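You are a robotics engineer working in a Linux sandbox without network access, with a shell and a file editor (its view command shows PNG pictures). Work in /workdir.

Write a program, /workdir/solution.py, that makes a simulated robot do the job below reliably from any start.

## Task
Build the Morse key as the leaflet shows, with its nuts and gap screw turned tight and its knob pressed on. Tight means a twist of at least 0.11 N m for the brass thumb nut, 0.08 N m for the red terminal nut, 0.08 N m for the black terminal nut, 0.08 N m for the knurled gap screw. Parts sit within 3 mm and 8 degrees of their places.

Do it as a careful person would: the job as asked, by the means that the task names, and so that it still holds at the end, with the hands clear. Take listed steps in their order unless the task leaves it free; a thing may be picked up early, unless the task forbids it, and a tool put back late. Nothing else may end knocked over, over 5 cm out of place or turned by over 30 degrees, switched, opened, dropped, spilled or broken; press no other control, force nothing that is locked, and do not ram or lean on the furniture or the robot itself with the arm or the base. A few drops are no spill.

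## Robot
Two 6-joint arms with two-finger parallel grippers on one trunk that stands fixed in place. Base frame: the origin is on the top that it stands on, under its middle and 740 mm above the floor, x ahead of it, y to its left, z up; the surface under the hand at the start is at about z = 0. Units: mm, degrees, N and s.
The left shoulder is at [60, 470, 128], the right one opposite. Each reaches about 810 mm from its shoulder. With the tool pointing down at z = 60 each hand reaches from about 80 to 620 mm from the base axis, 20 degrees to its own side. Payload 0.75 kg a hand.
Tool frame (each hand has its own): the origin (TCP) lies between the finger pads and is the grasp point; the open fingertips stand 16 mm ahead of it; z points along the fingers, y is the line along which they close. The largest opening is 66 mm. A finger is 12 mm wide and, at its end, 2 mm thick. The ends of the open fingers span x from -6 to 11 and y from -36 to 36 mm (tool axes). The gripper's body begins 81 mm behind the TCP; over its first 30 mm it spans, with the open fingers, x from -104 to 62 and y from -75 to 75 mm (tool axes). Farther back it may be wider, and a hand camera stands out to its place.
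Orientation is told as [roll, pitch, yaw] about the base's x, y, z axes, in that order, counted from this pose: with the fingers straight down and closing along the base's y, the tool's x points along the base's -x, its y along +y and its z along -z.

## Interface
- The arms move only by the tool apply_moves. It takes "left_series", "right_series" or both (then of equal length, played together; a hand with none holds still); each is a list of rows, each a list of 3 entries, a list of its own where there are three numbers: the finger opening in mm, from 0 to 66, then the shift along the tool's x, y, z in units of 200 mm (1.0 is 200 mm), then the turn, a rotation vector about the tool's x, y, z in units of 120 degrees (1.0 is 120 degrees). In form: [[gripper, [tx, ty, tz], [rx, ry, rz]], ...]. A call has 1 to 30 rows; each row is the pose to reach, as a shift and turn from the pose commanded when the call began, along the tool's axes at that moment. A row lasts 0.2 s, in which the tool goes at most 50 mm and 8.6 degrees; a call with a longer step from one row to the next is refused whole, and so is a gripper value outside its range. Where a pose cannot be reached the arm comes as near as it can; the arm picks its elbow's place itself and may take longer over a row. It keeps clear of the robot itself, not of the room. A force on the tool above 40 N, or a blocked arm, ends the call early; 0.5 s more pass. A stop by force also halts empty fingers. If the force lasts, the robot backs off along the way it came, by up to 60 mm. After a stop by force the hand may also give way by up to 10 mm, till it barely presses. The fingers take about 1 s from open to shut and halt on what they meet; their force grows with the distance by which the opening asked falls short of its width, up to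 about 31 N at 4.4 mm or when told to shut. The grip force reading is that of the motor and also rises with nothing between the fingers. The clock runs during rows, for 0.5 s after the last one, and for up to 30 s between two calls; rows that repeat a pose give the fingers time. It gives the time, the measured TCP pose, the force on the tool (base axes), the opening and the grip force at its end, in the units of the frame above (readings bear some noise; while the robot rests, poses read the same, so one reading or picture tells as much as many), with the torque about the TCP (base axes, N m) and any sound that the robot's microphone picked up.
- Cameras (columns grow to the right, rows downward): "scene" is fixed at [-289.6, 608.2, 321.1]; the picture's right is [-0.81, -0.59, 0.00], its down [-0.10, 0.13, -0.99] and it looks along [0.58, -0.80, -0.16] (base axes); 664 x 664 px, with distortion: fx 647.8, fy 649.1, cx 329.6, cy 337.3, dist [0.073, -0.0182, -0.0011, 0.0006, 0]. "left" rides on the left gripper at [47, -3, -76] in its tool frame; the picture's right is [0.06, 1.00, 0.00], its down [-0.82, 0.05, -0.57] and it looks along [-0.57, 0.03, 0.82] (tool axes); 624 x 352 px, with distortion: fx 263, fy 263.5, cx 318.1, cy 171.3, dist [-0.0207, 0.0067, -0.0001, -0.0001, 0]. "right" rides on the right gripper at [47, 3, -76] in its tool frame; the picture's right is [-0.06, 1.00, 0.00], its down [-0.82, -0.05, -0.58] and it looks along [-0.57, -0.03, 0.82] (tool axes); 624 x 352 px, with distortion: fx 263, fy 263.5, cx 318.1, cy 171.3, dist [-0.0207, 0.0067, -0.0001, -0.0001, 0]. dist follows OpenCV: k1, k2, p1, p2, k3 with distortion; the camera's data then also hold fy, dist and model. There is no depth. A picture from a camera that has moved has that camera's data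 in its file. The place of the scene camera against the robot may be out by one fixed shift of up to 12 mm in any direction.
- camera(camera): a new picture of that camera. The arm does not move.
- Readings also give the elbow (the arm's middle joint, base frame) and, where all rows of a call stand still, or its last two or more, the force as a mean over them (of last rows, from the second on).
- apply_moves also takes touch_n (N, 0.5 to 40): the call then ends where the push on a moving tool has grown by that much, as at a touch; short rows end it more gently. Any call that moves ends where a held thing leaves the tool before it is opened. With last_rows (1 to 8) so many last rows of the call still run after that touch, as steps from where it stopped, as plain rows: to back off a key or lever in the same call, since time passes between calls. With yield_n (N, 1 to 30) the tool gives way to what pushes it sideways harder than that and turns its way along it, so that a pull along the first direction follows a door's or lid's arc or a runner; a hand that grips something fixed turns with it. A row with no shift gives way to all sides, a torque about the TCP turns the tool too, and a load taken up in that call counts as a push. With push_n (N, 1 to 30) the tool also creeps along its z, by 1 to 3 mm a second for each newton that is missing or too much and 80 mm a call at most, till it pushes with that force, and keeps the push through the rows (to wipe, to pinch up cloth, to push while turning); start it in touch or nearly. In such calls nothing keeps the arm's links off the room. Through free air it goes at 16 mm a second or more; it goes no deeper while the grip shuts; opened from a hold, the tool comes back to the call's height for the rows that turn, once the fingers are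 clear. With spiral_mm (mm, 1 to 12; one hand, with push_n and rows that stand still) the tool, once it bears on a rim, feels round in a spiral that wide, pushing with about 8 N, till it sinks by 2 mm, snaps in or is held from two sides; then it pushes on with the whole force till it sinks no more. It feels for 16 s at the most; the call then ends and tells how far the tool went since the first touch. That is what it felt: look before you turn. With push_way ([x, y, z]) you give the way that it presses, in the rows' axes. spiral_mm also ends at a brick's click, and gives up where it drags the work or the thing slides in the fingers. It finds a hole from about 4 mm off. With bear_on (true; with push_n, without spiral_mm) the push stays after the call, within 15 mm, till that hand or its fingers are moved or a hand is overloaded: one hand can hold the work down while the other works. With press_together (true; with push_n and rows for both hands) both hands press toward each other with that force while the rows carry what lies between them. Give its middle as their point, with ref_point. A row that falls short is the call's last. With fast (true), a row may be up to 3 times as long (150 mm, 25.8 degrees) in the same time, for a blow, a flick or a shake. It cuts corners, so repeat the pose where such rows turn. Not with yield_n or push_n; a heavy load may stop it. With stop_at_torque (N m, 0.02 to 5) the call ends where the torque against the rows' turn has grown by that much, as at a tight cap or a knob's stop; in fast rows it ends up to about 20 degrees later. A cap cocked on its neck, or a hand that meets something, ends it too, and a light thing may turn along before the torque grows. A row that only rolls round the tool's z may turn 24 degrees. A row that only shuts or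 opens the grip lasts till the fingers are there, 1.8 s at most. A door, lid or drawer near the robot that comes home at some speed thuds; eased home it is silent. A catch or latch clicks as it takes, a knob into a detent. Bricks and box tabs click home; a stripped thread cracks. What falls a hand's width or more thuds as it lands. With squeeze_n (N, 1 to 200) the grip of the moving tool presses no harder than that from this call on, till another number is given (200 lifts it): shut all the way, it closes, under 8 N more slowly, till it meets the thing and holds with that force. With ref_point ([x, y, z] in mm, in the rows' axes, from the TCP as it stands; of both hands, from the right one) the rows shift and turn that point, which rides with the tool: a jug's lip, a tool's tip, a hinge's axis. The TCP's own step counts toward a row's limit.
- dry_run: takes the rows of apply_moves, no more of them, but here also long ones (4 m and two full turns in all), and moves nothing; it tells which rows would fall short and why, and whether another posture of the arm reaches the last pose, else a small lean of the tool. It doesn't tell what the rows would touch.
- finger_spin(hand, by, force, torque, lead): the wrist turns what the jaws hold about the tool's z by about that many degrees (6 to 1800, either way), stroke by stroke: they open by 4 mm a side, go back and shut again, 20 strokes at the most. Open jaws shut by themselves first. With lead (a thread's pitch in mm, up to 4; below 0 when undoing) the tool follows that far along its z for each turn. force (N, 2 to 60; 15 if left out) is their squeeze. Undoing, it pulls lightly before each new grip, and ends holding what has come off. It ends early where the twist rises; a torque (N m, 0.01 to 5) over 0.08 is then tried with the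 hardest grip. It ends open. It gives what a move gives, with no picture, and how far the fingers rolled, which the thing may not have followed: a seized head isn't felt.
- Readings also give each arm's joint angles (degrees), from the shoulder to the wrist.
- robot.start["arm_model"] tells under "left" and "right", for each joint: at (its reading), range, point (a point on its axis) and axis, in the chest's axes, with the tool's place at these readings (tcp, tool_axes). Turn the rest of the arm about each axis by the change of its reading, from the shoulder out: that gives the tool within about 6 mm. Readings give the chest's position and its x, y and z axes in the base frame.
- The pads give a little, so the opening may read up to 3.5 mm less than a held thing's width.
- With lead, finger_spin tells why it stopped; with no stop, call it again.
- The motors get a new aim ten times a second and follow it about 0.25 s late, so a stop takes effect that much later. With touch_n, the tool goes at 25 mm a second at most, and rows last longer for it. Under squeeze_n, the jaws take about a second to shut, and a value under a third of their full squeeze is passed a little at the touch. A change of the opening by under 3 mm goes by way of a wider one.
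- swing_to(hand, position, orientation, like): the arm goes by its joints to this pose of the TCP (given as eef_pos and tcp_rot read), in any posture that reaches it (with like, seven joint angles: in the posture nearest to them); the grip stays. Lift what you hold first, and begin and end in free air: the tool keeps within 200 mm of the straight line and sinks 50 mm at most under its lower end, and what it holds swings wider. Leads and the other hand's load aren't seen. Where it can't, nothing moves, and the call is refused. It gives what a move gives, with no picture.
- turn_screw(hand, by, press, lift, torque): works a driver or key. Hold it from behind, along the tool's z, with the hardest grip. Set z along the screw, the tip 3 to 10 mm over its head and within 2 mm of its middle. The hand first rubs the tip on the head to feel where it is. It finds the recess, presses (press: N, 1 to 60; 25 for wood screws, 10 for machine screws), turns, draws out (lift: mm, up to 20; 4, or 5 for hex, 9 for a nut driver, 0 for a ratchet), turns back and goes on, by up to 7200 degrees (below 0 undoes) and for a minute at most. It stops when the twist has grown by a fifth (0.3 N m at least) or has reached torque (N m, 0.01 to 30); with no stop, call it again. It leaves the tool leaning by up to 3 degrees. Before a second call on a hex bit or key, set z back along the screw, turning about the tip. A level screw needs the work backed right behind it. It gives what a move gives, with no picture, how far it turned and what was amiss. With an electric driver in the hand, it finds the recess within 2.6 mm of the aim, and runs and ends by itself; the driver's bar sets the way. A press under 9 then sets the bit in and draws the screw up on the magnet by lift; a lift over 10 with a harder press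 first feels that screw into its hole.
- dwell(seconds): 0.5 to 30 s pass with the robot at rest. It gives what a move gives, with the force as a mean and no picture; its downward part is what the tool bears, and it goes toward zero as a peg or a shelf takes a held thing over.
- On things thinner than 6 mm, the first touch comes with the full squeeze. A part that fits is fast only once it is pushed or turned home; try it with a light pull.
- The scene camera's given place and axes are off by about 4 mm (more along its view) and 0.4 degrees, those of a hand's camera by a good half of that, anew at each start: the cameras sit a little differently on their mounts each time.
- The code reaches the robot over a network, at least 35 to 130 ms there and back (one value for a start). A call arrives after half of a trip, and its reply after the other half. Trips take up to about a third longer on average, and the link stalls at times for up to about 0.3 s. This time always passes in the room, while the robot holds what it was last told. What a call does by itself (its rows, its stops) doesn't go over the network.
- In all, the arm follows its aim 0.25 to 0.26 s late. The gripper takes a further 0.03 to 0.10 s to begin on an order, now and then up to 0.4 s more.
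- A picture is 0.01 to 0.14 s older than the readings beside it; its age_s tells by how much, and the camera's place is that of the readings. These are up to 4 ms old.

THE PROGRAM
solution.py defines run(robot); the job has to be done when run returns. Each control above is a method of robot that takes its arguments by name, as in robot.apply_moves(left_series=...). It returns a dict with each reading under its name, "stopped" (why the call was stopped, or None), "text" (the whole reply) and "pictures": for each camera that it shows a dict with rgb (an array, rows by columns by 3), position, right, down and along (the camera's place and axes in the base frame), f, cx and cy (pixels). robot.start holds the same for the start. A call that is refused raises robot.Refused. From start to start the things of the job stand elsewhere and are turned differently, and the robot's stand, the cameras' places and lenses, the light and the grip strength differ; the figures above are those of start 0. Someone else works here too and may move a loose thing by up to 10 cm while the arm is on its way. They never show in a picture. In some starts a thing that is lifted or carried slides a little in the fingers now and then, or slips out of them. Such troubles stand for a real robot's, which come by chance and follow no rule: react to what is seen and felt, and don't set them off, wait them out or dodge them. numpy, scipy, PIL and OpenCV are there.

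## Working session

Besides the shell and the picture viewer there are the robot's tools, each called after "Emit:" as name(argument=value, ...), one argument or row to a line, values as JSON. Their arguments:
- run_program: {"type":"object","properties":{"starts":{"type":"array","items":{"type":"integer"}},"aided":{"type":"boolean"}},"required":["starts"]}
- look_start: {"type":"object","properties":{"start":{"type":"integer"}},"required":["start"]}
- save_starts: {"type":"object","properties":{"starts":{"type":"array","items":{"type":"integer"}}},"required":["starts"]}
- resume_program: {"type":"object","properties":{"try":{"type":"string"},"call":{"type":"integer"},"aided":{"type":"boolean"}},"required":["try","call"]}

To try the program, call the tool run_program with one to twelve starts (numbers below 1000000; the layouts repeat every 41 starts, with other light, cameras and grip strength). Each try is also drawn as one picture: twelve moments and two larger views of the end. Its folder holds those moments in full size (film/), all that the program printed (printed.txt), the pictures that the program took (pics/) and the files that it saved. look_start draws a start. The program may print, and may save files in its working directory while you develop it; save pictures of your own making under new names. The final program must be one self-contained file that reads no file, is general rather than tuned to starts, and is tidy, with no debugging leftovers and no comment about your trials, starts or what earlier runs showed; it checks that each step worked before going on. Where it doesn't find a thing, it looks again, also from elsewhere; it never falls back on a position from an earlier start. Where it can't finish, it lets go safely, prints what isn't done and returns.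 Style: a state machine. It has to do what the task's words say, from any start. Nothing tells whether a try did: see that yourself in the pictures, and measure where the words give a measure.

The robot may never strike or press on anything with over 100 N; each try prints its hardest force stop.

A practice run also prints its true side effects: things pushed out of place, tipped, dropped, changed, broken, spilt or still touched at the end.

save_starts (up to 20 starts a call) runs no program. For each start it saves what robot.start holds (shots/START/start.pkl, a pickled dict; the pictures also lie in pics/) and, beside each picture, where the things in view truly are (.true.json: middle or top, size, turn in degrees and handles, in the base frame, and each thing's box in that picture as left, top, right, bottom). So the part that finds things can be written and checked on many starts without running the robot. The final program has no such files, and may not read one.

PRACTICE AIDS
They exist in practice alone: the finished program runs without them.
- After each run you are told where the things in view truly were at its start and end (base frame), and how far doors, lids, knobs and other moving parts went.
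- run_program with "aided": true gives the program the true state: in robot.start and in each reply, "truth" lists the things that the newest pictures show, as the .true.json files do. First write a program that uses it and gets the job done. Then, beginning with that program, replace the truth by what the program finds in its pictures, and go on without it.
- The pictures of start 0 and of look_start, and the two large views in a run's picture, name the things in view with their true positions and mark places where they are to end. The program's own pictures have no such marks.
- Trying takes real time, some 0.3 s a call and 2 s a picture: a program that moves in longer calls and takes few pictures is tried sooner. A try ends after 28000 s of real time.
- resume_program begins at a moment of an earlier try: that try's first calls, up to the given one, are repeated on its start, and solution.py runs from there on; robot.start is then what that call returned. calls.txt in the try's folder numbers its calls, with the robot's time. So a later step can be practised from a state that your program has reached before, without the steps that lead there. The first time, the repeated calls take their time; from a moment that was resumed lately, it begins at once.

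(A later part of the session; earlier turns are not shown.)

```bash
cd /workdir; cat src/45_arm.py src/50_plan.py
```

```text
# ------------------------------------------------------------------ arms

def read_tool(reply, side):
    axes = Rotation.from_euler("xyz", reply[side + "_tcp_rot"], degrees=True).as_matrix() @ DOWN
    return pose(reply[side + "_eef_pos"], axes)


def read_camera(shot):
    axes = Rotation.from_matrix(np.array([shot["right"], shot["down"], shot["along"]]).T).as_matrix()
    return pose(shot["position"], axes)


class Halted(Exception):
    """A move ended before its last row."""


class Arm:
    """Moves one hand to true poses. Each joint trails its aim by an amount that depends on the way it last went."""

    STIFFNESS = 4.6                                 # N m for one degree between a joint and its aim
    SLACK = np.array([0, 1.4, 0.6, 0, 0, 0])        # degrees that an aim goes back before a sinking joint rises

    def __init__(self, robot, side, calibration):
        self.robot, self.side, self.calibration = robot, side, calibration
        self.chain = calibration.chains[side]
        self.angles = self.chain.solve(read_tool(robot.start, side))
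        self.aim = self.angles.copy()
        self.lag = np.zeros(6)
        self.adrift = False
        self.opening = 66.0
        self.balance = np.ones(3)
        self.heard, self.drags = [], []
        self.note(robot.start)

    @property
    def hand(self):
        return self.calibration.hand(self.side, self.angles)

    @property
    def lead(self):
        """How far the aim lies below the tool."""
        return self.chain.tool(self.angles)[2, 3] - self.chain.tool(self.aim)[2, 3]

    @property
    def pressing(self):
        """How hard the hand bears down on something: the upward force beyond the friction of a free descent."""
        return self.reply[self.side + "_ft_force"][2] - (np.median(self.drags) if self.drags else 0)

    def note(self, reply):
        angles = self.chain.solve(read_tool(reply, self.side))
        self.calibration.fade(self.side, np.abs(angles - self.angles).sum())
        self.angles, self.reply, self.gap = angles, reply, reply[self.side + "_finger_gap"]
        self.heard += [line for line in reply.get("text", "").splitlines() if "heard" in line]
        return reply

    def has_heard(self, sound):
        return any(sound in line for line in self.heard)

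    def snap(self):
        return self.robot.camera(camera=self.side)["pictures"][self.side]

    def play(self, aims, rests=0, **options):
        """Send joint aims as rows."""
        aims = list(aims) + [aims[-1]] * rests
        for first in range(0, len(aims), 28):
            start = self.chain.tool(self.aim)
            tools = [self.chain.tool(aim) for aim in aims[first:first + 28]]
            rows = [[self.opening, (step[:3, 3] / 200).tolist(), (turn_vector(step) / 120).tolist()]
                    for step in inv(start) @ np.array(tools)]
            reply = self.note(self.robot.apply_moves(**{self.side + "_series": rows}, **options))
            if reply["stopped"] or "out of reach" in reply["text"]:
                line = [between(a, b, share) for a, b in zip([start] + tools, tools) for share in np.linspace(0, 1, 21)]
                got = read_tool(reply, self.side)
                on_line = "row's line" in reply["text"]
                self.aim = self.chain.solve(min(line, key=lambda tool: norm(offset(tool, got))) if on_line else got)
                self.adrift = True
                raise Halted(reply["stopped"] or "out of reach")
            self.aim = aims[first:first + 28][-1].copy()

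    def path(self, hands):
        """Joint aims along straight lines through true poses."""
        aims = [self.aim]
        for hand in hands:
            aims += self.chain.line(aims[-1], self.calibration.angles(self.side, hand), 45.0)
        return aims

    def move(self, *hands):
        self.play(self.path(hands)[1:], rests=1)

    def lower_to(self, *hands):
        """Arrive with shoulder and elbow both sinking, so that they follow a further descent at once."""
        aims, goal = self.path(hands[:-1]), self.calibration.angles(self.side, hands[-1])
        aims += self.chain.line(aims[-1], goal + [0, -2.5, -2.5, 0, 5, 0], 45.0)
        self.play(aims[1:] + self.chain.line(aims[-1], goal, 12.0), rests=1)
        self.drags.append(self.reply[self.side + "_ft_force"][2])

    def over(self, hand, height):
        """The pose raised to that height, and drawn in or pushed out as far as the arm's joints ask for."""
        hand = shifted(hand, UP * max(0.0, height - hand[2, 3]))
        inward = unit((self.chain.shoulder - hand[:3, 3]) * [1, 1, 0])
        for _ in range(60):
            _, shoulder, elbow = self.calibration.angles(self.side, hand)[:3]
            if elbow > 30 and shoulder > Chain.RECLINE:
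                break
            hand = shifted(hand, inward * (4 if shoulder > Chain.RECLINE else -4))
        return hand

    def rise(self, by):
        """Go straight up, as far as the arm's length allows."""
        hand = shifted(self.calibration.hand(self.side, self.aim), UP * by)
        if self.calibration.angles(self.side, hand)[2] < 20:
            hand = self.over(hand, 0)
        aims = self.chain.line(self.aim, self.calibration.angles(self.side, hand), 12.0)
        self.play([aim - self.SLACK for aim in [self.aim] + aims], rests=1)
        if self.adrift:
            self.resync()

    def miss(self, hand, point):
        """The way from a point of the hand to where it would be if the hand had this pose."""
        return carry(hand, point) - carry(self.hand, point)

    def slopes(self, point):
        """How a point of the hand moves and the hand turns for one degree of each joint."""
        slopes = self.chain.slopes(self.angles)
        slopes[:3] += np.cross(np.radians(slopes[3:].T), self.hand[:3, :3] @ point).T
        return slopes

    def by_wrist(self, point, change):
        """The turn of the three light wrist joints that shifts a point sideways and yaws the hand as in this change."""
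        return np.concatenate([np.zeros(3), np.linalg.solve(self.slopes(point)[np.ix_([0, 1, 5], [3, 4, 5])], change[[0, 1, 5]])])

    def step(self, change):
        self.play(self.chain.line(self.aim, self.aim + change, 5.0))

    def trim(self, hand, point, sink):
        """Sink by so much and bring a point of the hand over its goal. Shoulder and elbow stick if they turn back, so they don't."""
        turning = offset(self.hand, hand)[3:]
        turning[:2] *= 1 - 1.2 / max(norm(turning[:2]), 1.2)
        wanted = np.concatenate([0.9 * self.miss(hand, point)[:2], [-sink], 0.9 * turning])
        weights, least = np.array([1, 1, 1, 0.3, 0.3, 1]), [-np.inf, 0, 0, -np.inf, -np.inf, -np.inf]
        self.step(lsq_linear(self.slopes(point) * weights[:, None], wanted * weights, (least, np.inf), "bvls").x)

    def settle(self, hand, point, within, tries):
        """Come down on a pose from above, till the point is within that distance of its goal, seen from above."""
        for _ in range(tries):
            miss = self.miss(hand, point)
            sink = max(0.0, -0.75 * miss[2] - 0.2) if self.pressing < 3.5 else 0.0
            if norm(miss[:2]) < within and sink < 0.6:
                break
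            self.trim(hand, point, sink)
        self.lag = self.aim - self.angles

    def bear_down(self, hand, point, force, stride):
        """Sink till the point is a little below its goal or presses with that force. The wrist gives way to what guides it."""
        farthest = self.lead + 16
        for _ in range(20):
            left = 2.0 - self.miss(hand, point)[2]
            if left < 0.5 or self.pressing > force or self.lead > farthest:
                return
            unloaded = self.calibration.hand(self.side, np.concatenate([self.angles[:3], (self.aim - self.lag)[3:]]))
            aside = np.concatenate([carry(hand, point) - carry(unloaded, point), offset(unloaded, hand)[3:]])
            self.step(self.by_wrist(point, aside) + np.linalg.solve(self.slopes(point), [0, 0, -min(stride, left + 1), 0, 0, 0]))

    def push(self, force):
        """Aim at where the hand has come to, and so far beyond that it bears straight down with this force."""
        levers = np.degrees(self.chain.slopes(self.angles)[2]) / 1000
        self.play(self.chain.line(self.aim, self.angles + self.lag - force * levers / self.STIFFNESS, 12.0))

    def stir(self, point, radius):
        """Take a point of the hand once round a level circle."""
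        ways = [np.array([np.cos(angle), np.sin(angle), 0, 0, 0, 0]) for angle in np.radians(range(0, 361, 45))]
        self.play([self.aim + self.by_wrist(point, radius * way) for way in ways] + [self.aim])

    def roll(self, to, stride=23.0, **options):
        """Turn the wrist to this angle; tells whether a stop on torque ended that."""
        posture, count = self.aim[:5], int(abs(to - self.aim[5]) / stride) + 1
        try:
            self.play([np.append(posture, angle) for angle in np.linspace(self.aim[5], to, count + 1)[1:]], **options)
        except Halted as halt:
            if "torque" not in str(halt):
                raise
            self.play([np.append(posture, self.aim[5])])
            return True
        return False

    def resync(self):
        """After a stop the commanded pose is known only roughly: set it anew, in free air."""
        tool = self.chain.tool(self.aim)
        turns = Rotation.from_matrix(tool[:3, :3] @ DOWN).as_euler("xyz", degrees=True)
        self.note(self.robot.swing_to(hand=self.side, position=tool[:3, 3].tolist(), orientation=turns.tolist(),
                                      like=self.reply[self.side + "_joint angles"]))
        self.adrift = False

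    def open(self, opening):
        self.opening = float(min(opening, 66))
        self.play([self.aim])

    def shut(self, squeeze):
        self.opening = 0.0
        self.play([self.aim], rests=2, squeeze_n=squeeze)


# ------------------------------------------------------------------ planning

TIP = np.array([0.0, 0.0, 15.6])
PAD = np.array([3.0, 0.0, 12.0])
THUMB = np.array([3.4, 0.0, 15.6])


@lru_cache(maxsize=None)
def hand_points(gap):
    """Points on the fingers and on the gripper's body in the tool's frame, and the clearance that each should keep."""
    levels = np.array([15.6, 11, 6, 0, -8, -16, -26, -42, -60])
    sections = [np.interp(levels, [-60, -26, 15.6], widths) for widths in ([-27, -16.4, -2], [27, 17.9, 9], [6, 3.9, 0], [22, 15, 2])]
    points = [(x, side * (y + gap / 2), z) for z, back, front, inner, outer in zip(levels, *sections)
              for x in np.linspace(back, front, 4) for y in (inner, outer) for side in (-1, 1)]
    points += [(x, y, -81) for x in (-30, 0, 30, 60) for y in range(-75, 76, 25)]
    points += [(x, y, z) for x, z in ((66, -64), (40, -64), (-60, -100), (-85, -100), (-104, -100)) for y in (-25, 0, 25)]
    points += [(50 * np.cos(a), 50 * np.sin(a), z) for a in np.radians(range(0, 360, 45)) for z in (-160, -220)]
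    points = np.array(points, float)
    return points, np.outer(0.5 + 0.1 * (TIP[2] - points[:, 2]), UP)


def outline_of(hand, gap):
    """The points of a hand at this pose, each lowered by its clearance."""
    points, clearance = hand_points(round(gap))
    return carry(hand, points) - clearance


def lean_of(hand):
    return angle_between(hand[:3, 2], -UP)


def grip_on(kind, spin, pitch):
    """The pose of the hand in the frame of a part that it holds; the fingers close across the part's axis."""
    axes = hand_axes(spin, pitch)
    return pose(UP * (kind.tips + TIP[2] - PAD[2] if abs(pitch) < 45 else kind.middle) - axes @ PAD, axes)


def release_gap(kind):
    return kind.width + 13


class Planner:
    """Chooses arms and poses by their cost: lean, stretch, and nearness to other things."""

    def __init__(self, arms, chart):
        self.arms, self.chart = arms, chart
        self.chance, self.whim = np.random.default_rng(0), 0.0
        self.direct_limit = 20.0

    def strain(self, arm, hand, gap, crowded=False):
        """The cost of a pose of the hand. After failures some whim is added, so that other ways get their turn."""
        lean = lean_of(hand)
        if lean > 58:
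            return np.inf
        angles = arm.calibration.angles(arm.side, hand)
        room = arm.chain.room(angles)
        if room < 0:
            return np.inf
        points = outline_of(hand, gap)
        cost = (lean / 30) ** 2 + (max(0, 10 - room) / 8) ** 2 + 0.3 * arm.chain.wobble(angles)
        cost += self.chart.depths(points).clip(0, 25) @ [0.8, 0.15, 0.03] + (2.5 * self.chart.crowding(points) if crowded else 0)
        return cost + self.whim * self.chance.random()

    def vantage(self, arm, spot):
        """A pose from which the hand's camera has a good view of a spot."""
        radial = heading(spot - arm.chain.shoulder)
        options = []
        for aside in (0, -35, 35, -70, 70):
            for pitch in range(0, -41, -8):
                back = (20 + 95 * np.tan(np.radians(-pitch))) * turn([0, 0, radial + aside])[:, 0]
                hand = pose(spot + 110 * UP - back, hand_axes(radial + aside, pitch))
                options.append((self.strain(arm, hand, 66) + (aside / 50) ** 2, hand))
        cost, hand = min(options, key=lambda option: option[0])
        return hand if cost < 20 else None

    def seating(self, arm, kind, seat, key, grip):
        """The cost and the turn of the seat with which the arm best puts in a part that it holds by this grip."""
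        options = []
        for spin in range(0, 360, kind.period):
            hand = seat @ level_pose((0, 0, 0), spin) @ grip
            facing = (key[:2, 3] - seat[:2, 3]) @ hand[:2, 0] / 100
            options.append((self.strain(arm, hand, release_gap(kind)) + 0.5 * facing, spin))
        cost, spin = min(options)
        return cost + (lean_of(grip) / 22) ** 2, spin

    @staticmethod
    def restings(kind, grip):
        """Ways to let go of a part on a level floor at the origin, as (cost, its pose); laying it down costs more."""
        tilts = [(0.7 * share ** 2, share * kind.steady) for share in (0, 0.5, 1)]
        tilts += [(7 + (more / 15) ** 2, tilt + more) for tilt in kind.tilts[1:2] for more in (0, 12, 22)]
        for cost, tilt in tilts:
            for side in (-1, 1):
                at = pose(axes=turn(side * tilt * unit(grip[:3, 1] * [1, 1, 0])))
                at[2, 3] = -carry(at, kind.shape.points)[:, 2].min()
                if lean_of(at @ grip) < 56:
                    yield cost + (2.5 if kind.steady else 9), at

    def resting_cost(self, kind, grip):
        return min((cost + (lean_of(at @ grip) / 30) ** 2 + max(0, -outline_of(at @ grip, release_gap(kind))[:, 2].min())
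                    for cost, at in self.restings(kind, grip)), default=np.inf)

    def picking(self, part, seat, key):
        """The arm, the grip and the opening that bring a part toward its seat at the least cost."""
        kind, spins = part.kind, range(0, 360, min(part.kind.period, 180))
        least = min(self.seating(arm, kind, seat, key, grip_on(kind, 0, pitch))[0] for arm in self.arms for pitch in (0, -12, -24))
        best = (np.inf, None, None, None)
        for pitch in sorted(range(-180, 180, 6), key=lambda pitch: abs(abs(pitch) - part.tilt)):
            grips = [grip for grip in (grip_on(kind, spin, pitch) for spin in spins) if lean_of(part.at @ grip) < 46]
            for arm in self.arms if grips else ():
                later = min(least, 20) + self.resting_cost(kind, grips[0])
                direct = self.seating(arm, kind, seat, key, grips[0])[0] if kind.round else 0
                for grip in grips:
                    onward = min(later, direct if kind.round else self.seating(arm, kind, seat, key, grip)[0])
                    for margin, penalty in ((17, 0), (10, 0.6)):
                        if onward + penalty + (lean_of(part.at @ grip) / 30) ** 2 < best[0]:
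                            cost = onward + penalty + self.strain(arm, part.at @ grip, kind.width + margin, crowded=True)
                            best = min(best, (cost, arm, grip, kind.width + margin), key=lambda plan: plan[0])
        self.direct_limit = min(least, 20)
        return best[1:]

    def worth_seating(self, arm, kind, seat, key, grip):
        """Whether a held part is better put in at once than set down and taken anew."""
        return self.seating(arm, kind, seat, key, grip)[0] < self.direct_limit + self.resting_cost(kind, grip) + 1

    def free_spots(self, count=6):
        """Level, bare places that both arms reach, as (cost, place)."""
        chart = self.chart
        cost = 6 * morphed(np.maximum(chart.clutter, chart.reliefs[0] > chart.floor), cv2.MORPH_DILATE, 34)
        cost += 6 * (np.abs(chart.inside) < 26) + 0.5 * (chart.inside < 0) + ((170 - np.linalg.norm(chart.places, axis=2)).clip(0) / 25) ** 2
        for arm in self.arms:
            cost += ((np.linalg.norm(chart.places - arm.chain.shoulder[:2], axis=2) - 520).clip(0) / 35) ** 2
        for _ in range(count):
            cell = np.unravel_index(cost.argmin(), cost.shape)
            yield float(cost[cell]), np.append(chart.places[cell], chart.floor[cell])
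            cost[np.linalg.norm(chart.places - chart.places[cell], axis=2) < 35] = np.inf

    def setting_down(self, arm, kind, grip):
        """The pose at which a held part is best let go."""
        restings = list(self.restings(kind, grip)) or [(0, inv(grip) @ pose(axes=DOWN))]
        options = [(far + cost, level_pose(spot, yaw) @ at) for far, spot in self.free_spots() for cost, at in restings for yaw in range(0, 360, 30)]
        return min(options, key=lambda option: option[0] + self.strain(arm, option[1] @ grip, kind.width + 17, crowded=True))[1]
```

```bash
cd /workdir; cat src/60_rig.py src/37_chart.py src/35_fit.py
```

```text
# ------------------------------------------------------------------ the robot and what it knows

# The lanes along which the table is surveyed: distance from the middle, yaw toward it, height and far end.
LANES = ((190, 0, 230, 420), (100, 0, 165, 490), (290, 15, 165, 490), (190, -30, 190, 470))
TRAVEL_HEIGHT = 140.0


def board_pixels(rgb):
    colours = rgb[::3, ::3].reshape(-1, 3).astype(float)
    light, red, yellow = tone(colours).T
    return colours[(light > 5.0) & (red < -0.05) & (red > -0.17) & (np.abs(yellow - 0.04) < 0.06)]


class Rig:
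    """Both arms with their cameras, and the key as far as it is built."""

    def __init__(self, robot):
        start, sides = robot.start, ("left", "right")
        mounts = {side: inv(read_tool(start, side)) @ read_camera(start["pictures"][side]) for side in sides}
        self.calibration = Calibration({side: Chain(start, side) for side in sides}, mounts)
        self.arms = [Arm(robot, side, self.calibration) for side in sides]
        self.parked = set()
        self.chart = None
        self.built = {}
        self.key_quality = 0.0

    @property
    def key(self):
        return self.calibration.key()

    def known(self, without=None):
        """The key's base and the parts on it as (shape, pose) pairs."""
        return [(BASE, self.key)] + [(step.kind.shape, self.key @ at) for step, at in self.built.items() if step.kind is not without]

    # moving

    def aloft(self, hand, height):
        """The pose raised to that height at least, and till the working hand clears what is under it."""
        dip = self.chart.depths(outline_of(hand, 66))[2] if self.chart else 0
        return self.arm.over(hand, max(height, hand[2, 3] + min(dip, 100)))

    def travel(self, hand, gap=None):
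        """Take the working hand to a pose by way of a height at which it clears everything."""
        if gap is not None:
            self.arm.opening = float(min(gap, 66))
        self.arm.lower_to(self.aloft(self.arm.hand, TRAVEL_HEIGHT), self.aloft(hand, TRAVEL_HEIGHT), hand)

    def park(self, arm):
        if arm not in self.parked:
            place = arm.chain.shoulder * [1, 0.75, 1] + [280, 0, 140]
            arm.move(arm.over(arm.hand, 200), pose(place, hand_axes(0)))
            self.parked.add(arm)

    def use(self, arm):
        """Make this the working arm, with the other out of its way."""
        for other in self.arms:
            if other is not arm:
                self.arm = other
                self.park(other)
        self.arm = arm
        self.parked.discard(arm)
        return arm

    def nearest(self, place):
        return min(self.arms, key=lambda arm: norm((place - arm.chain.shoulder)[:2]))

    # looking

    def view(self, arm, picture, angles, gap):
        tool = inv(self.calibration.mount(arm.side))
        return View(picture, self.calibration.camera(arm.side, angles), [(shape, tool) for shape in finger_pair(gap)])

    def sweep(self, aside, yaw, height, far):
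        """Pictures of the whole table, with all that view() needs to place them."""
        shots, working = [], self.arm
        for arm in sorted(self.arms, key=lambda arm: (arm is working and self.chart is not None, -abs(arm.hand[1, 3]))):
            side, own = np.sign(arm.chain.shoulder[1]), []
            self.use(arm)
            arm.opening = 66.0 if arm.opening else 0.0
            for x, pitch in np.linspace((125, 23), (far, -14), 7):
                station = pose((x, side * aside, height), hand_axes(-side * yaw, pitch))
                arm.move(self.aloft(arm.hand, height - 15), self.aloft(station, height))
                own.append((arm.snap(), arm.angles, arm.gap))
            green = np.vstack([board_pixels(shot["rgb"]) for shot, _, _ in own])
            if len(green) > 200 and self.chart is None:
                arm.balance = BOARD_COLOUR / np.median(green, axis=0)
            shots += [(arm, Picture(shot, arm.balance), angles, gap) for shot, angles, gap in own]
        return shots

    def picture(self):
        return Picture(self.arm.snap(), self.arm.balance)

    def learn_fingers(self, picture):
        """The fingers in a picture tell how the camera sits on the hand."""
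        def predict(state):
            return inv(self.calibration.mount(self.arm.side, state))

        tool, spread = self.calibration.expect(self.arm.side, predict)
        wedges, roots = finger_pair(self.arm.gap)
        fit = Fit(picture, wedges, tool, spread, [(roots, tool)], lambda points: points[:, 2] > -22)
        if fit.quality > 0.4:
            self.calibration.learn(self.arm.side, predict, fit)

    def key_in_camera(self, state):
        return inv(self.calibration.camera(self.arm.side, self.arm.angles, state)) @ self.calibration.key(state)

    def fit_key(self, picture, carried=(), slid=0.0):
        view = self.view(self.arm, picture, self.arm.angles, self.arm.gap)
        at, spread = self.calibration.expect(self.arm.side, self.key_in_camera)
        spread = spread + spread_of(slid * np.array([1, 1, 0, 0, 0, 0.6]), at[:3, :3])
        return Fit(picture, BASE, at, spread, view.own + view.framed(self.known()[1:] + list(carried)))

    def learn_key(self, picture, carried=()):
        """The base in a picture tells where it stands and where the hand truly is."""
        fit = self.fit_key(picture, carried)
        for slid in (4.0, 12.0) if fit.length > 500 else ():
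            if fit.quality < 0.4:
                moved = self.fit_key(picture, carried, slid)
                if moved.quality > max(0.4, 1.4 * fit.quality):
                    fit = moved
                    self.calibration.loosen_key(slid)
        self.key_quality = fit.quality if fit.length > 200 else None
        if fit.length > 200 and fit.quality > 0.33:
            self.calibration.learn(self.arm.side, self.key_in_camera, fit)

    def look(self, carried=()):
        picture = self.picture()
        self.learn_key(picture, carried)
        return self.view(self.arm, picture, self.arm.angles, self.arm.gap)

    def calibrate(self, arm, rough):
        """Look at the base with three turns of the wrist; tells whether it was seen. A rough pose may be end for end."""
        middle = (self.key if rough is None else rough)[:3, 3]
        self.use(arm)
        qualities = []
        for aside, height, gap in ((-55, 180, 66), (25, 150, 30), (-115, 130, 30)):
            yaw = heading(middle - arm.chain.shoulder) - aside * np.sign(arm.chain.shoulder[1])
            arm.opening = float(gap) if arm.opening else 0.0
            arm.move(arm.over(pose(middle + height * UP - 15 * turn([0, 0, yaw])[:, 0], hand_axes(yaw)), 0))
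            picture = self.picture()
            self.learn_fingers(picture)
            if rough is not None:
                self.calibration.place_key(max((rough, rough @ level_pose((0, 0, 0), 180)), key=lambda key: self.try_key(picture, key)))
                rough = None
            self.learn_key(picture)
            qualities.append(self.key_quality or 0)
        return np.median(qualities) > 0.33

    def try_key(self, picture, key):
        self.calibration.place_key(key)
        return self.fit_key(picture).score

    def seat(self, step):
        """The pose in which a part ends. The lever has play, so its hole and its pin are taken as last seen."""
        place = np.array(step.seat, float)
        for other, at in self.built.items():
            if step.on_lever and other.kind is lever:
                place[:2] = carry(at, place - other.seat)[:2]
        return self.key @ level_pose(place, step.yaw)

    def follow_lever(self, view, carried=()):
        for step in self.built:
            if step.kind is lever:
                fit = view.fit(LEVER, self.seat(step), spread_of([0.4, 0.8, 0.4, 0.7, 0.7, 1.5], self.key), self.known(lever) + list(carried))
                if fit.quality > 0.25 and fit.length > 200:
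                    self.built[step] = inv(self.key) @ fit.place


# ------------------------------------------------------------------ the table from above

CELL = 2.0
TABLE_AREA = (10, -540), (690, 540)


def patch(size, yaw=0.0):
    """A round or oblong patch as a table of cells."""
    span = int(np.hypot(*size) / 2 / CELL) + 1
    along, across = np.abs(np.tensordot(turn([0, 0, -yaw])[:2, :2], np.mgrid[-span:span + 1, -span:span + 1] * CELL, 1))
    outside = np.hypot(along, across) - size[0] / 2 if size[0] == size[1] else np.maximum(along - size[0] / 2, across - size[1] / 2)
    return np.float32(np.clip(0.5 - outside / CELL, 0, 1))


def morphed(table, operation, radius):
    size = 2 * int(radius / CELL) + 1
    return cv2.morphologyEx(np.float32(table), operation, cv2.getStructuringElement(cv2.MORPH_ELLIPSE, (size, size)))



def covers(kind, at, place, margin):
    """Whether a part at this level pose stands on that place, seen from above."""
    return bool(np.all(np.abs(carry(inv(at), place)[:2]) < np.array(kind.size) / 2 + margin))


class Grid:
    """A rectangle of the table in square cells, in which parts are sought."""

    def __init__(self, low, high):
        self.low = np.array(low[:2], float)
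        self.count = np.round((np.array(high[:2]) - self.low) / CELL).astype(int)
        self.places = np.float32(np.moveaxis(np.indices(self.count), 0, -1) * CELL + self.low)

    def cells(self, points):
        cells = np.clip(np.round((np.asarray(points)[..., :2] - self.low) / CELL), 0, self.count - 1).astype(int)
        return cells[..., 0], cells[..., 1]

    def blend(self, views, tables, height):
        """The mean of what the views' tables hold at this height, and where any of them sees."""
        points = np.dstack([self.places, np.full(self.count, height, np.float32)])
        sums = 0
        for view, table in zip(views, tables):
            weight = (300 ** 2 / np.square(points - view.camera[:3, 3]).sum(axis=2)) ** 2
            sums = sums + weight[..., None] * view.sample(np.dstack([table, np.ones_like(view.clear)]) * view.clear[..., None], points)
        return np.float32(sums[..., :-1] / np.maximum(sums[..., -1:], 1e-6)), sums[..., -1] > 0.02

    @staticmethod
    def evidence(view, kind, known):
        """For each pixel: the chance that it shows such a part, and that it shows what such a part may stand on."""
        shows = view.picture.shows
        if kind is plate:
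            return np.dstack([shows[..., [BLACK, BRASS, RED]].sum(axis=2), shows[..., GREEN]])
        own = shows[..., kind.stuff]
        if kind.stuff == STEEL:
            own = np.maximum(own, 0.6 * view.picture.odd)
        if kind.stuff in (BRASS, STEEL):
            own = np.maximum(own, 0.7 * view.picture.glare)
        if kind.stuff == BLUE:
            own = view.picture.bluish
        key = view.cover(known, 1)
        taken = view.cover(known, 2, without=None if kind.stuff == BLACK else PLATE)
        return np.dstack([own * ~taken, np.maximum(shows[..., GREEN] + shows[..., TABLE], key)])

    def find(self, views, kind, known=(), count=10):
        """The likeliest places of such a part, apart from the known things, as (score, level pose of its patch)."""
        height = BOARD_TOP / 2 + kind.stand + kind.level
        shown, seen = self.blend(views, [self.evidence(view, kind, known) for view in views], height)
        layers = np.float32(np.dstack([shown, np.ones(self.count)]) * seen[..., None])
        yaws, scores = np.arange(0, 1 if kind.round else 180, 6), []
        for yaw in yaws:
            patches = [patch(np.add(kind.size, more), yaw) for more in (-2, 4, 12, 32)]
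            inner, close, rim, far = (cv2.filter2D(layers, -1, kernel, borderType=cv2.BORDER_CONSTANT) for kernel in patches)
            rim, far = rim - close, far - rim
            score = inner[..., 0] / np.maximum(inner[..., 2], 0.7 * patches[0].sum()) - 1.5 * rim[..., 0] / (rim[..., 2] + 1)
            scores.append(score * np.clip(2.5 * far[..., 1] / (far[..., 2] + 1) - 0.25, 0, 1))
        scores, yaws = np.max(scores, axis=0), yaws[np.argmax(scores, axis=0)]
        found = []
        while len(found) < count and scores.max() > 0.12:
            cell = np.unravel_index(scores.argmax(), scores.shape)
            found.append((float(scores[cell]), level_pose([*self.places[cell], height], yaws[cell])))
            scores[np.linalg.norm(self.places - self.places[cell], axis=2) < 0.55 * kind.size[0] + 8] = 0
        return found


def share_out(found, needed):
    """Let the surest sightings claim their places; a sighting on a place that another part claims counts less."""
    claims = []
    for score, kind, at in sorted(((score + kind.size[0] / 400, kind, at) for kind in found for score, at in found[kind]), key=lambda s: -s[0]):
        free = not any(covers(other, there, at[:3, 3], 5) for other, there in claims)
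        if free and sum(other is kind for other, _ in claims) < needed[kind]:
            claims.append((kind, at))
    return {kind: sorted(((score - 0.5 * any(covers(other, there, at[:3, 3], 5) for other, there in claims if there is not at), at)
                          for score, at in found[kind]), key=lambda s: -s[0]) for kind in found}


def depth_in(mask):
    return CELL * cv2.distanceTransform(np.uint8(mask), cv2.DIST_L2, 5)


class Chart(Grid):
    """The table as the survey shows it: the board, mounds for the big things around it, and the small clutter."""

    def __init__(self, views):
        super().__init__(*TABLE_AREA)
        shown, seen = self.blend(views, [view.picture.shows[..., [GREEN, TABLE]] for view in views], BOARD_TOP)
        _, labels, sizes, _ = cv2.connectedComponentsWithStats(np.uint8(morphed(shown[..., 0] > 0.5, cv2.MORPH_OPEN, 8)))
        board = np.zeros(self.count, np.uint8)
        if len(sizes) > 1:
            green = np.argwhere(labels == 1 + sizes[1:, cv2.CC_STAT_AREA].argmax())[:, ::-1]
            cv2.fillConvexPoly(board, np.int32(16 * cv2.boxPoints(cv2.minAreaRect(np.float32(green)))), 1, shift=4)
        self.inside = depth_in(board) - depth_in(1 - board) + BOARD_RIM
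        self.floor = np.float32(BOARD_TOP * (self.inside > 0))
        self.clutter = np.zeros(self.count, np.float32)
        self.note_clutter(shown, seen)
        big = morphed((self.clutter > 0.5) & (self.inside < -8), cv2.MORPH_OPEN, 20)
        self.ground = np.maximum(self.floor, np.minimum(1.8 * depth_in(morphed(big, cv2.MORPH_CLOSE, 44)), 160))
        self.reliefs = []

    def note_clutter(self, shown, seen):
        bare = np.where(self.inside > 0, shown[..., 0], shown[..., 1])
        clutter = morphed(seen & (bare < 0.4) & (np.abs(self.inside) > 6), cv2.MORPH_OPEN, 2)
        self.clutter[seen] = cv2.GaussianBlur(clutter, (0, 0), 1.3)[seen]

    def refresh(self, view, part):
        """Take in what a near view shows around a part."""
        bare = np.maximum(view.picture.shows[..., [GREEN, TABLE]], view.cover([part.body], 4)[..., None])
        shown, seen = self.blend([view], [bare], self.floor[self.cells(part.at[:3, 3])] + 8)
        self.note_clutter(shown, seen & (np.linalg.norm(self.places - part.at[:2, 3], axis=2) < 90))

    def raise_bodies(self, bodies):
        """Work out how high things stand, with these (shape, pose) pairs among them."""
        relief = self.ground.copy()
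        for points in sorted((carry(at, solid.points) for shape, at in bodies for solid in shape.solids), key=lambda p: p[:, 2].max()):
            corners = cv2.convexHull(np.int32(16 * (points[:, :2] - self.low)[:, ::-1] / CELL))
            cv2.fillConvexPoly(relief, corners, float(points[:, 2].max()), shift=4)
        self.reliefs = np.array([morphed(np.maximum(relief, self.ground), cv2.MORPH_DILATE, radius) for radius in (0, 4, 10)])

    def depths(self, points):
        """How deep these points dip into things, and into things made wider by 4 and by 10 mm."""
        rows, columns = self.cells(points)
        return (self.reliefs[:, rows, columns] - points[:, 2]).max(axis=1).clip(0)

    def crowding(self, points):
        """From 0 to 2: how much these points stand among clutter."""
        cells = self.cells(points)
        low = np.clip((self.floor[cells] + 38 - points[:, 2]) / 10, 0, 1)
        return (self.clutter[cells] * low).max() + (self.clutter[cells] * low).sum() / (low.sum() + 1)


class Fit:
    """The pose of a shape in a picture, found by drawing its outline to the edges, starting from an uncertain guess."""

    FLOOR = spread_of([0.08, 0.08, 0.25, 0.08, 0.08, 0.05])

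    def __init__(self, picture, shape, guess, spread, others=(), used=None):
        self.picture, self.shape, self.others, self.used = picture, shape, others, used
        self.at, self.spread, self.quality, self.length, self.score = guess, spread, 0.0, 0.0, -99.0
        self.information, self.pull = np.zeros((6, 6)), np.zeros(6)
        outline = Outline(picture, shape, guess, others, 4.0)
        if len(outline) < 6:
            return
        slope = self.slopes(outline)
        doubt = 2.5 * np.sqrt(np.percentile(np.sum(slope @ spread * slope, axis=1), 80))
        if doubt > 7:
            self.slide(outline, int(min(doubt, 48)))
        for reach in (12, 8, 5, 3, 3) if doubt > 16 else (7, 5, 3, 3) if doubt > 4 else (4, 3, 3):
            self.refine(guess, spread, reach)

    def slopes(self, outline):
        """How far each point of the outline moves along its normal as the pose changes."""
        points = carry(self.at, outline.points)
        normal = outline.normal * self.picture.focus
        shift = np.column_stack([normal / points[:, 2:], -np.sum(normal * points[:, :2], axis=1) / points[:, 2] ** 2])
        return np.hstack([shift, np.radians(np.cross(points - self.at[:3, 3], shift))])

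    def slide(self, outline, reach):
        """Shift the whole outline across the picture to where its inside has the right colours and its outside has not."""
        keep = ~outline.faint
        if not keep.any():
            return
        steps = np.arange(-reach, reach + 1, 1 + reach // 20)
        shifts = np.stack(np.meshgrid(steps, steps), axis=-1).reshape(-1, 2)
        weight = outline.weight[keep] * np.where(outline.inner[keep] == BLACK, 1, 2)
        score = -0.02 * weight.sum() * np.sum(np.square(shifts / reach), axis=1)
        for side in (-2, 2):
            spots = np.round(outline.pixels[keep] + side * outline.normal[keep]).astype(int) + shifts[:, None]
            spots = np.clip(spots, 0, self.picture.size - 1)
            score -= side * (self.picture.shows[spots[..., 1], spots[..., 0], outline.inner[keep]] @ weight)
        middle = outline.pixels.mean(axis=0)
        rays = unit(self.picture.rays([middle, middle + shifts[score.argmax()]]))
        moved = pose(axes=swing(*rays)) @ self.at
        slope = self.slopes(outline)
        gain = np.linalg.solve(slope.T @ slope / len(slope) + np.linalg.inv(self.spread), slope.T @ slope / len(slope))
        self.at = nudged(self.at, gain @ offset(self.at, moved))

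    def refine(self, guess, spread, reach):
        outline = Outline(self.picture, self.shape, self.at, self.others, 2.5)
        if len(outline) < 6:
            self.quality = 0.0
            return
        distance, worth = outline.search(self.picture, reach)
        share = outline.weight * (1.0 if self.used is None else self.used(outline.points))
        edges = outline.pixels + outline.normal * distance[:, None]
        prior = np.linalg.inv(spread)
        for _ in range(5):
            miss = np.sum((self.picture.pixels(carry(self.at, outline.points)) - edges) * outline.normal, axis=1)
            weight = worth * share / (1 + (3 * miss / reach) ** 2) ** 2
            slope = self.slopes(outline)
            information = slope.T @ (slope * weight[:, None])
            step = -np.linalg.solve(information + prior, slope.T @ (weight * miss) + prior @ offset(guess, self.at))
            self.at = nudged(self.at, step)
        damping = np.linalg.inv(np.eye(6) + information @ turned_spread(self.FLOOR, swing(UP, unit(self.at[:3, 3]))))
        self.information = damping @ information
        self.pull = damping @ (-slope.T @ (weight * miss) - information @ step)
        self.spread = np.linalg.inv(self.information + prior)
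        self.outline, self.length = outline, 2.5 * share.sum()
        self.quality = weight.sum() / max(share.sum(), 1e-6)
        self.score = np.where(outline.faint, 2 * (weight - 0.06 * share), weight - 0.3 * share).sum()


class View:
    """A picture with the true pose of its camera and the pieces of the robot that stand in it. Poses are in the robot's frame."""

    def __init__(self, picture, camera, fingers):
        self.picture, self.camera = picture, camera
        self.own = fingers + self.framed([(TRUNK, np.eye(4))])

    def framed(self, bodies):
        return [(shape, inv(self.camera) @ at) for shape, at in bodies]

    def fit(self, shape, guess, spread, others=()):
        back = inv(self.camera)
        fit = Fit(self.picture, shape, back @ guess, turned_spread(spread, back), self.own + self.framed(others))
        fit.place, fit.doubt = self.camera @ fit.at, turned_spread(fit.spread, self.camera)
        return fit

    def pixels(self, points):
        return self.picture.pixels(carry(inv(self.camera), points))

    def sample(self, table, points):
        """The values that a table of the picture's size has where these points are seen; 0 outside."""
        return cv2.remap(np.float32(table), np.float32(self.pixels(points).clip(-9, 9999)), None, cv2.INTER_LINEAR)

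    def cover(self, bodies, grow=0, without=None):
        return self.picture.silhouette(self.framed(bodies), grow, without)

    @cached_property
    def clear(self):
        """The pixels that the robot leaves free."""
        clear = ~self.picture.silhouette(self.own, 5)
        clear[int(0.85 * len(clear)):] = False
        return clear
```

```bash
cd /workdir; cat dv.py; cat src/10_geom.py | head -100
```

```text
"dev wrapper: logs, overlays, checkpoints"
import sys,os,pickle,time,traceback,zlib
sys.path.insert(0,'/workdir')
import lib
from lib import *
from devrun import Rec,P,U
np.set_printoptions(precision=1,suppress=True,linewidth=200)
KN=dict(stud=stud,spring=spring,thumb=thumb_nut,gap=gap_screw,knob=knob,red=red_nut,black=black_nut,disc=disc,lever=lever,bridge=bridge)
G=dict(rec=None,b=None,outs=[],pic=None,quiet=0)
def log(*a): print(*a,flush=True)
def truth(kind,near):
    T=G['rec'].truth
    if not T: return ''
    T=T['things'] if isinstance(T,dict) else T
    T=[t for t in T if any(k in t['name'] and K is kind for k,K in KN.items()) and 'morse' not in t['name']]
    if not T: return 'true:none'
    t=min(T,key=lambda t:norm(np.array(t['centre'][:2])-near[:2]));return f"true {t['centre']} z0 {t['foot_top_z'][0]} tilt {t['tilt']} yaw {t['yaw']}"
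def flush():
    if G['pic'] is not None:
        n,p=G['pic'];im=cv2.resize(np.uint8(p.rgb.clip(0,255)),None,fx=2,fy=2,interpolation=cv2.INTER_CUBIC)
        for o,c in G['outs']:
            for x,y in o.pixels*2+.5: cv2.circle(im,(int(round(x)),int(round(y))),0,c,-1)
        cv2.imwrite(f'v{n:04d}.jpg',im[...,::-1],[1,92])
    G['pic']=None;G['outs']=[]
def hook(cls,name):
    def deco(f):
        old=getattr(cls,name);setattr(cls,name,lambda *a,**k:f(old,*a,**k))
    return deco
@hook(Rig,'picture')
def _(old,s):
    flush();p=old(s);G['pic']=(G['rec'].n,p);return p
@hook(Rig,'fit_key')
def _(old,s,p,*a):
    at=s.key_in_camera(s.calibration.state);f=old(s,p,*a)
    if f.length: G['outs'].append((f.outline,(0,255,255)))
    G.setdefault('bq',[]).append(f'q{f.quality:.2f} n{f.length:.0f} {offset(at,f.at)[:3]}');return f
@hook(Rig,'learn_key')
def _(old,s,*a):
    G['bq']=[];old(s,*a);log(f'  [{G["rec"].n}] base',G['bq'][0],('-> '+G['bq'][-1]) if f'q{s.key_quality or 0:.2f}'!=G['bq'][0][:5] and s.key_quality else '')
@hook(Arm,'push')
def _(old,s,f): old(s,f);log(f'  push {f} z {s.hand[2,3]:.1f}',short(s))
@hook(View,'fit')
def _(old,s,shape,*a):
    f=old(s,shape,*a);G['last']=f
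    if f.length and not G['quiet']: G['outs'].append((f.outline,(255,0,255)))
    return f
@hook(Part,'seen')
def _(old,s,view,known):
    p=old(s,view,known)
    if not G['quiet']:
        o=inv(G['b'].rig.key)@p.at;c=carry(p.at,[0,0,np.ptp(p.kind.shape.points[:,2])/2])
        log(f'  [{G["rec"].n}] seen s{p.score:.0f} q{G["last"].quality:.2f} d',offset(s.at,p.at)[:5],'c',c,f'tilt {p.tilt:.0f}',('key '+str(o[:3,3])) if abs(o[0,3])<100 and abs(o[1,3])<46 else '',truth(p.kind,c))
    return p
@hook(lib,'identify')
def _(old,view,kind,*a):
    G['quiet']+=1;p=old(view,kind,*a);G['quiet']-=1;c=carry(p.at,[0,0,np.ptp(kind.shape.points[:,2])/2])
    log(f'  [{G["rec"].n}] identify {kind.name} s{p.score:.0f} c',c,f'tilt {p.tilt:.0f} head {heading(p.at[:3,2] if p.tilt>45 else p.at[:3,0]):.0f}',truth(kind,c))
    f=view.fit(*p.body,spread_of([.01]*6),a[-1]);return p
@hook(Rig,'follow_lever')
def _(old,s,*a):
    G['last']=None;old(s,*a)
    for st,at in s.built.items():
        if st.kind is lever: log(f'  lever q{G["last"].quality:.2f} n{G["last"].length:.0f}',at[:3,3],turn_vector(at))
@hook(Planner,'picking')
def _(old,s,part,*a):
    t=time.process_time();arm,grip,op=r=old(s,part,*a)
    if arm: h=part.at@grip;log(f'  plan {arm.side} yaw {heading(-h[:3,0]):.0f} lean {lean_of(h):.0f} grip {lean_of(grip):.0f} open {op:.0f} cost {s.strain(arm,h,op,True):.1f} joints',arm.calibration.angles(arm.side,h).round(),f'{time.process_time()-t:.1f}s')
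    return r
@hook(Planner,'setting_down')
def _(old,s,arm,kind,grip):
    at=old(s,arm,kind,grip);h=at@grip;log('  set down at',at[:3,3],f'tilt {angle_between(at[:3,2],UP):.0f} lean {lean_of(h):.0f} cost {s.strain(arm,h,kind.width+17,True):.1f}',arm.calibration.angles(arm.side,h).round());return at
def short(a): return f"P{a.pressing:.0f} lead {a.lead:.0f} tilt {norm(offset(a.hand,G.get('goal',a.hand))[3:5]):.1f}"
for nm in('settle','bear_down'):
    @hook(Arm,nm)
    def _(old,s,hand,point,*a,nm=nm):
        G['goal']=hand;n=G['rec'].n;old(s,hand,point,*a);log(f'  [{G["rec"].n}] {nm} x{G["rec"].n-n} miss',s.miss(hand,point),short(s),f'{s.side[0]}{s.angles[2]:.0f}')
@hook(Arm,'stir')
def _(old,s,p,r): old(s,p,r);log(f'  stir {r} h {G["b"].height():.1f}',short(s))
@hook(Arm,'shut')
def _(old,s,q): old(s,q);log(f'  [{G["rec"].n}] shut gap {s.gap}')
@hook(Arm,'roll')
def _(old,s,to,*a,**k):
    r=old(s,to,*a,**k)
    if k: log(f'  [{G["rec"].n}] roll {k["stop_at_torque"]} stop {r} at {s.angles[5]:.0f} gap {s.gap} Tz {G["rec"].log[-2 if r else -1][2][s.side+"_wrist_torque"][2]} tips',carry(inv(G['b'].rig.key)@s.hand,TIP))
    return r
@hook(Arm,'note')
def _(old,s,reply):
    for l in reply.get('text','').splitlines():
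        if 'heard' in l: log('  ##',l)
    return old(s,reply)
@hook(Builder,'set_back')
def _(old,s,why):
    G.setdefault('sb',[]).append(f'{G["rec"].n}:{why[:46]}');old(s,why)
def now(): return next((r['time'] for _,_,r in reversed(G['rec'].log) if r.get('time') is not None),0)
def main(robot,resume=None,patch=None,until=None):
    out=sys.stdout;sys.stdout=open('log.txt','w');rec=G['rec']=Rec(robot,resume[1] if resume else 0);trail=[]
    try:
        if resume:
            u=U(open(f'/workdir/runs/{resume[0]}/ck_{resume[1]}.pkl','rb'));u.robot=rec;b,state=u.load();b.refused=robot.Refused
        else: b,state=Builder(rec),State.SURVEY
        G['b']=b
        if patch: state=patch(b,state) or state
        while state is not State.DONE:
            name=b.step.kind.name if b.todo else '-'
            log(f'[{rec.n}] t={now():.0f} {name}: {state.name}');trail.append(name.split()[0][:3].upper()+':' if state is State.SEEK and b.states==0 else '');trail.append(state.name[:3].lower()+' ' if state.name not in('NEXT',) else '')
            if state.name in('SEEK','INSERT','TIGHTEN','SET_DOWN','CHECK') and b.planner:
                keep=b.shots,b.refused;b.shots,b.refused=[],None;save(b,state,rec.n);b.shots,b.refused=keep
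            if state is State.SURVEY or state is State.CHART: pass
            state=b.advance(state)
            if state is State.SEEK and trail[-1]=='cha ': log('  sightings',{k.name[:9]:[(round(s,2),*a[:2,3].astype(int).tolist()) for s,a in v[:2]] for k,v in b.sightings.items()})
            if until and until(b,state): break
    except Exception: traceback.print_exc(file=sys.stdout);traceback.print_exc(file=out)
    finally:
        flush();sys.stdout=out
        for _,_,r in rec.log[1:]: r.pop('truth',None) if 'pictures' not in r else None
        rec.save();txt=''.join(trail).replace('see gra ins che ','ok ').replace('tig che ','T ')+f' t={now():.0f} cpu={time.process_time():.0f} left {len(b.todo)}'
        open('sum.txt','w').write(txt+'\n  '+' | '.join(G.get('sb',[]))+'\n');print(f'left {len(b.todo)}')
class PP(P):
    def persistent_id(s,o):
        if isinstance(o,Rec): return 'robot'
        if isinstance(o,Step): return ('step',STEPS.index(o))
        if isinstance(o,Kind): return ('kind',[k for k,v in vars(lib).items() if v is o][0])
def persistent_load(s,i): return s.robot if i=='robot' else STEPS[i[1]] if i[0]=='step' else getattr(lib,i[1])
U.persistent_load=persistent_load
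def save(b,state,n):
    ch=b.rig.chart;PP(open(f'ck_{n}.pkl','wb')).dump((b,state))


# ------------------------------------------------------------------ geometry

DOWN = np.diag([-1.0, 1.0, -1.0])
UP = np.array([0.0, 0.0, 1.0])


def turn(vector):
    """The rotation matrix of a rotation vector in degrees."""
    return cv2.Rodrigues(np.radians(np.array(vector, float)))[0]


def turn_vector(matrix):
    return Rotation.from_matrix(matrix[:3, :3]).as_rotvec(degrees=True)


def pose(place=(0, 0, 0), axes=None):
    frame = np.eye(4)
    frame[:3, 3] = place
    if axes is not None:
        frame[:3, :3] = axes
    return frame


def level_pose(place, yaw=0.0):
    return pose(place, turn([0, 0, yaw]))


def hand_axes(yaw, pitch=0.0):
    """Tool axes with the fingers down; a negative pitch points them away from the camera's side."""
    return turn([0, 0, yaw]) @ turn([0, pitch, 0]) @ DOWN


def inv(frame):
    return pose(-frame[:3, :3].T @ frame[:3, 3], frame[:3, :3].T)


def carry(frame, points):
    return np.asarray(points, float) @ frame[:3, :3].T + frame[:3, 3]


def unit(vector):
    vector = np.asarray(vector, float)
    return vector / np.maximum(np.linalg.norm(vector, axis=-1, keepdims=True), 1e-9)


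def norm(vector):
    return float(np.linalg.norm(vector))


def wrap(angle, period=360.0):
    return (angle + period / 2) % period - period / 2


def heading(vector):
    return float(np.degrees(np.arctan2(vector[1], vector[0])))


def angle_between(a, b):
    return float(np.degrees(np.arccos(np.clip(unit(a) @ unit(b), -1, 1))))


def swing(a, b):
    """The smallest rotation that takes direction a to direction b."""
    axis = np.cross(a, b)
    if norm(axis) < 1e-9:
        axis = np.cross(a, [0.6, 0.8, 0.0])
    return turn(unit(axis) * angle_between(a, b))


def offset(a, b):
    """The shift (mm) and turn (degrees) from pose a to pose b, in the axes both are given in."""
    return np.concatenate([b[:3, 3] - a[:3, 3], turn_vector(b[:3, :3] @ a[:3, :3].T)])


def nudged(frame, change):
    return pose(frame[:3, 3] + change[:3], turn(change[3:]) @ frame[:3, :3])


def shifted(frame, shift):
    return pose(frame[:3, 3] + shift, frame[:3, :3])


def between(a, b, share):
    return nudged(a, offset(a, b) * share)


def spread_of(sigmas, axes=np.eye(3)):
    """The covariance of a pose whose three shifts and three turns are uncertain along the given axes."""
    return turned_spread(np.diag(np.square(np.array(sigmas, float))), axes)


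def turned_spread(spread, axes):
    both = np.kron(np.eye(2), axes[:3, :3])
    return both @ spread @ both.T
```

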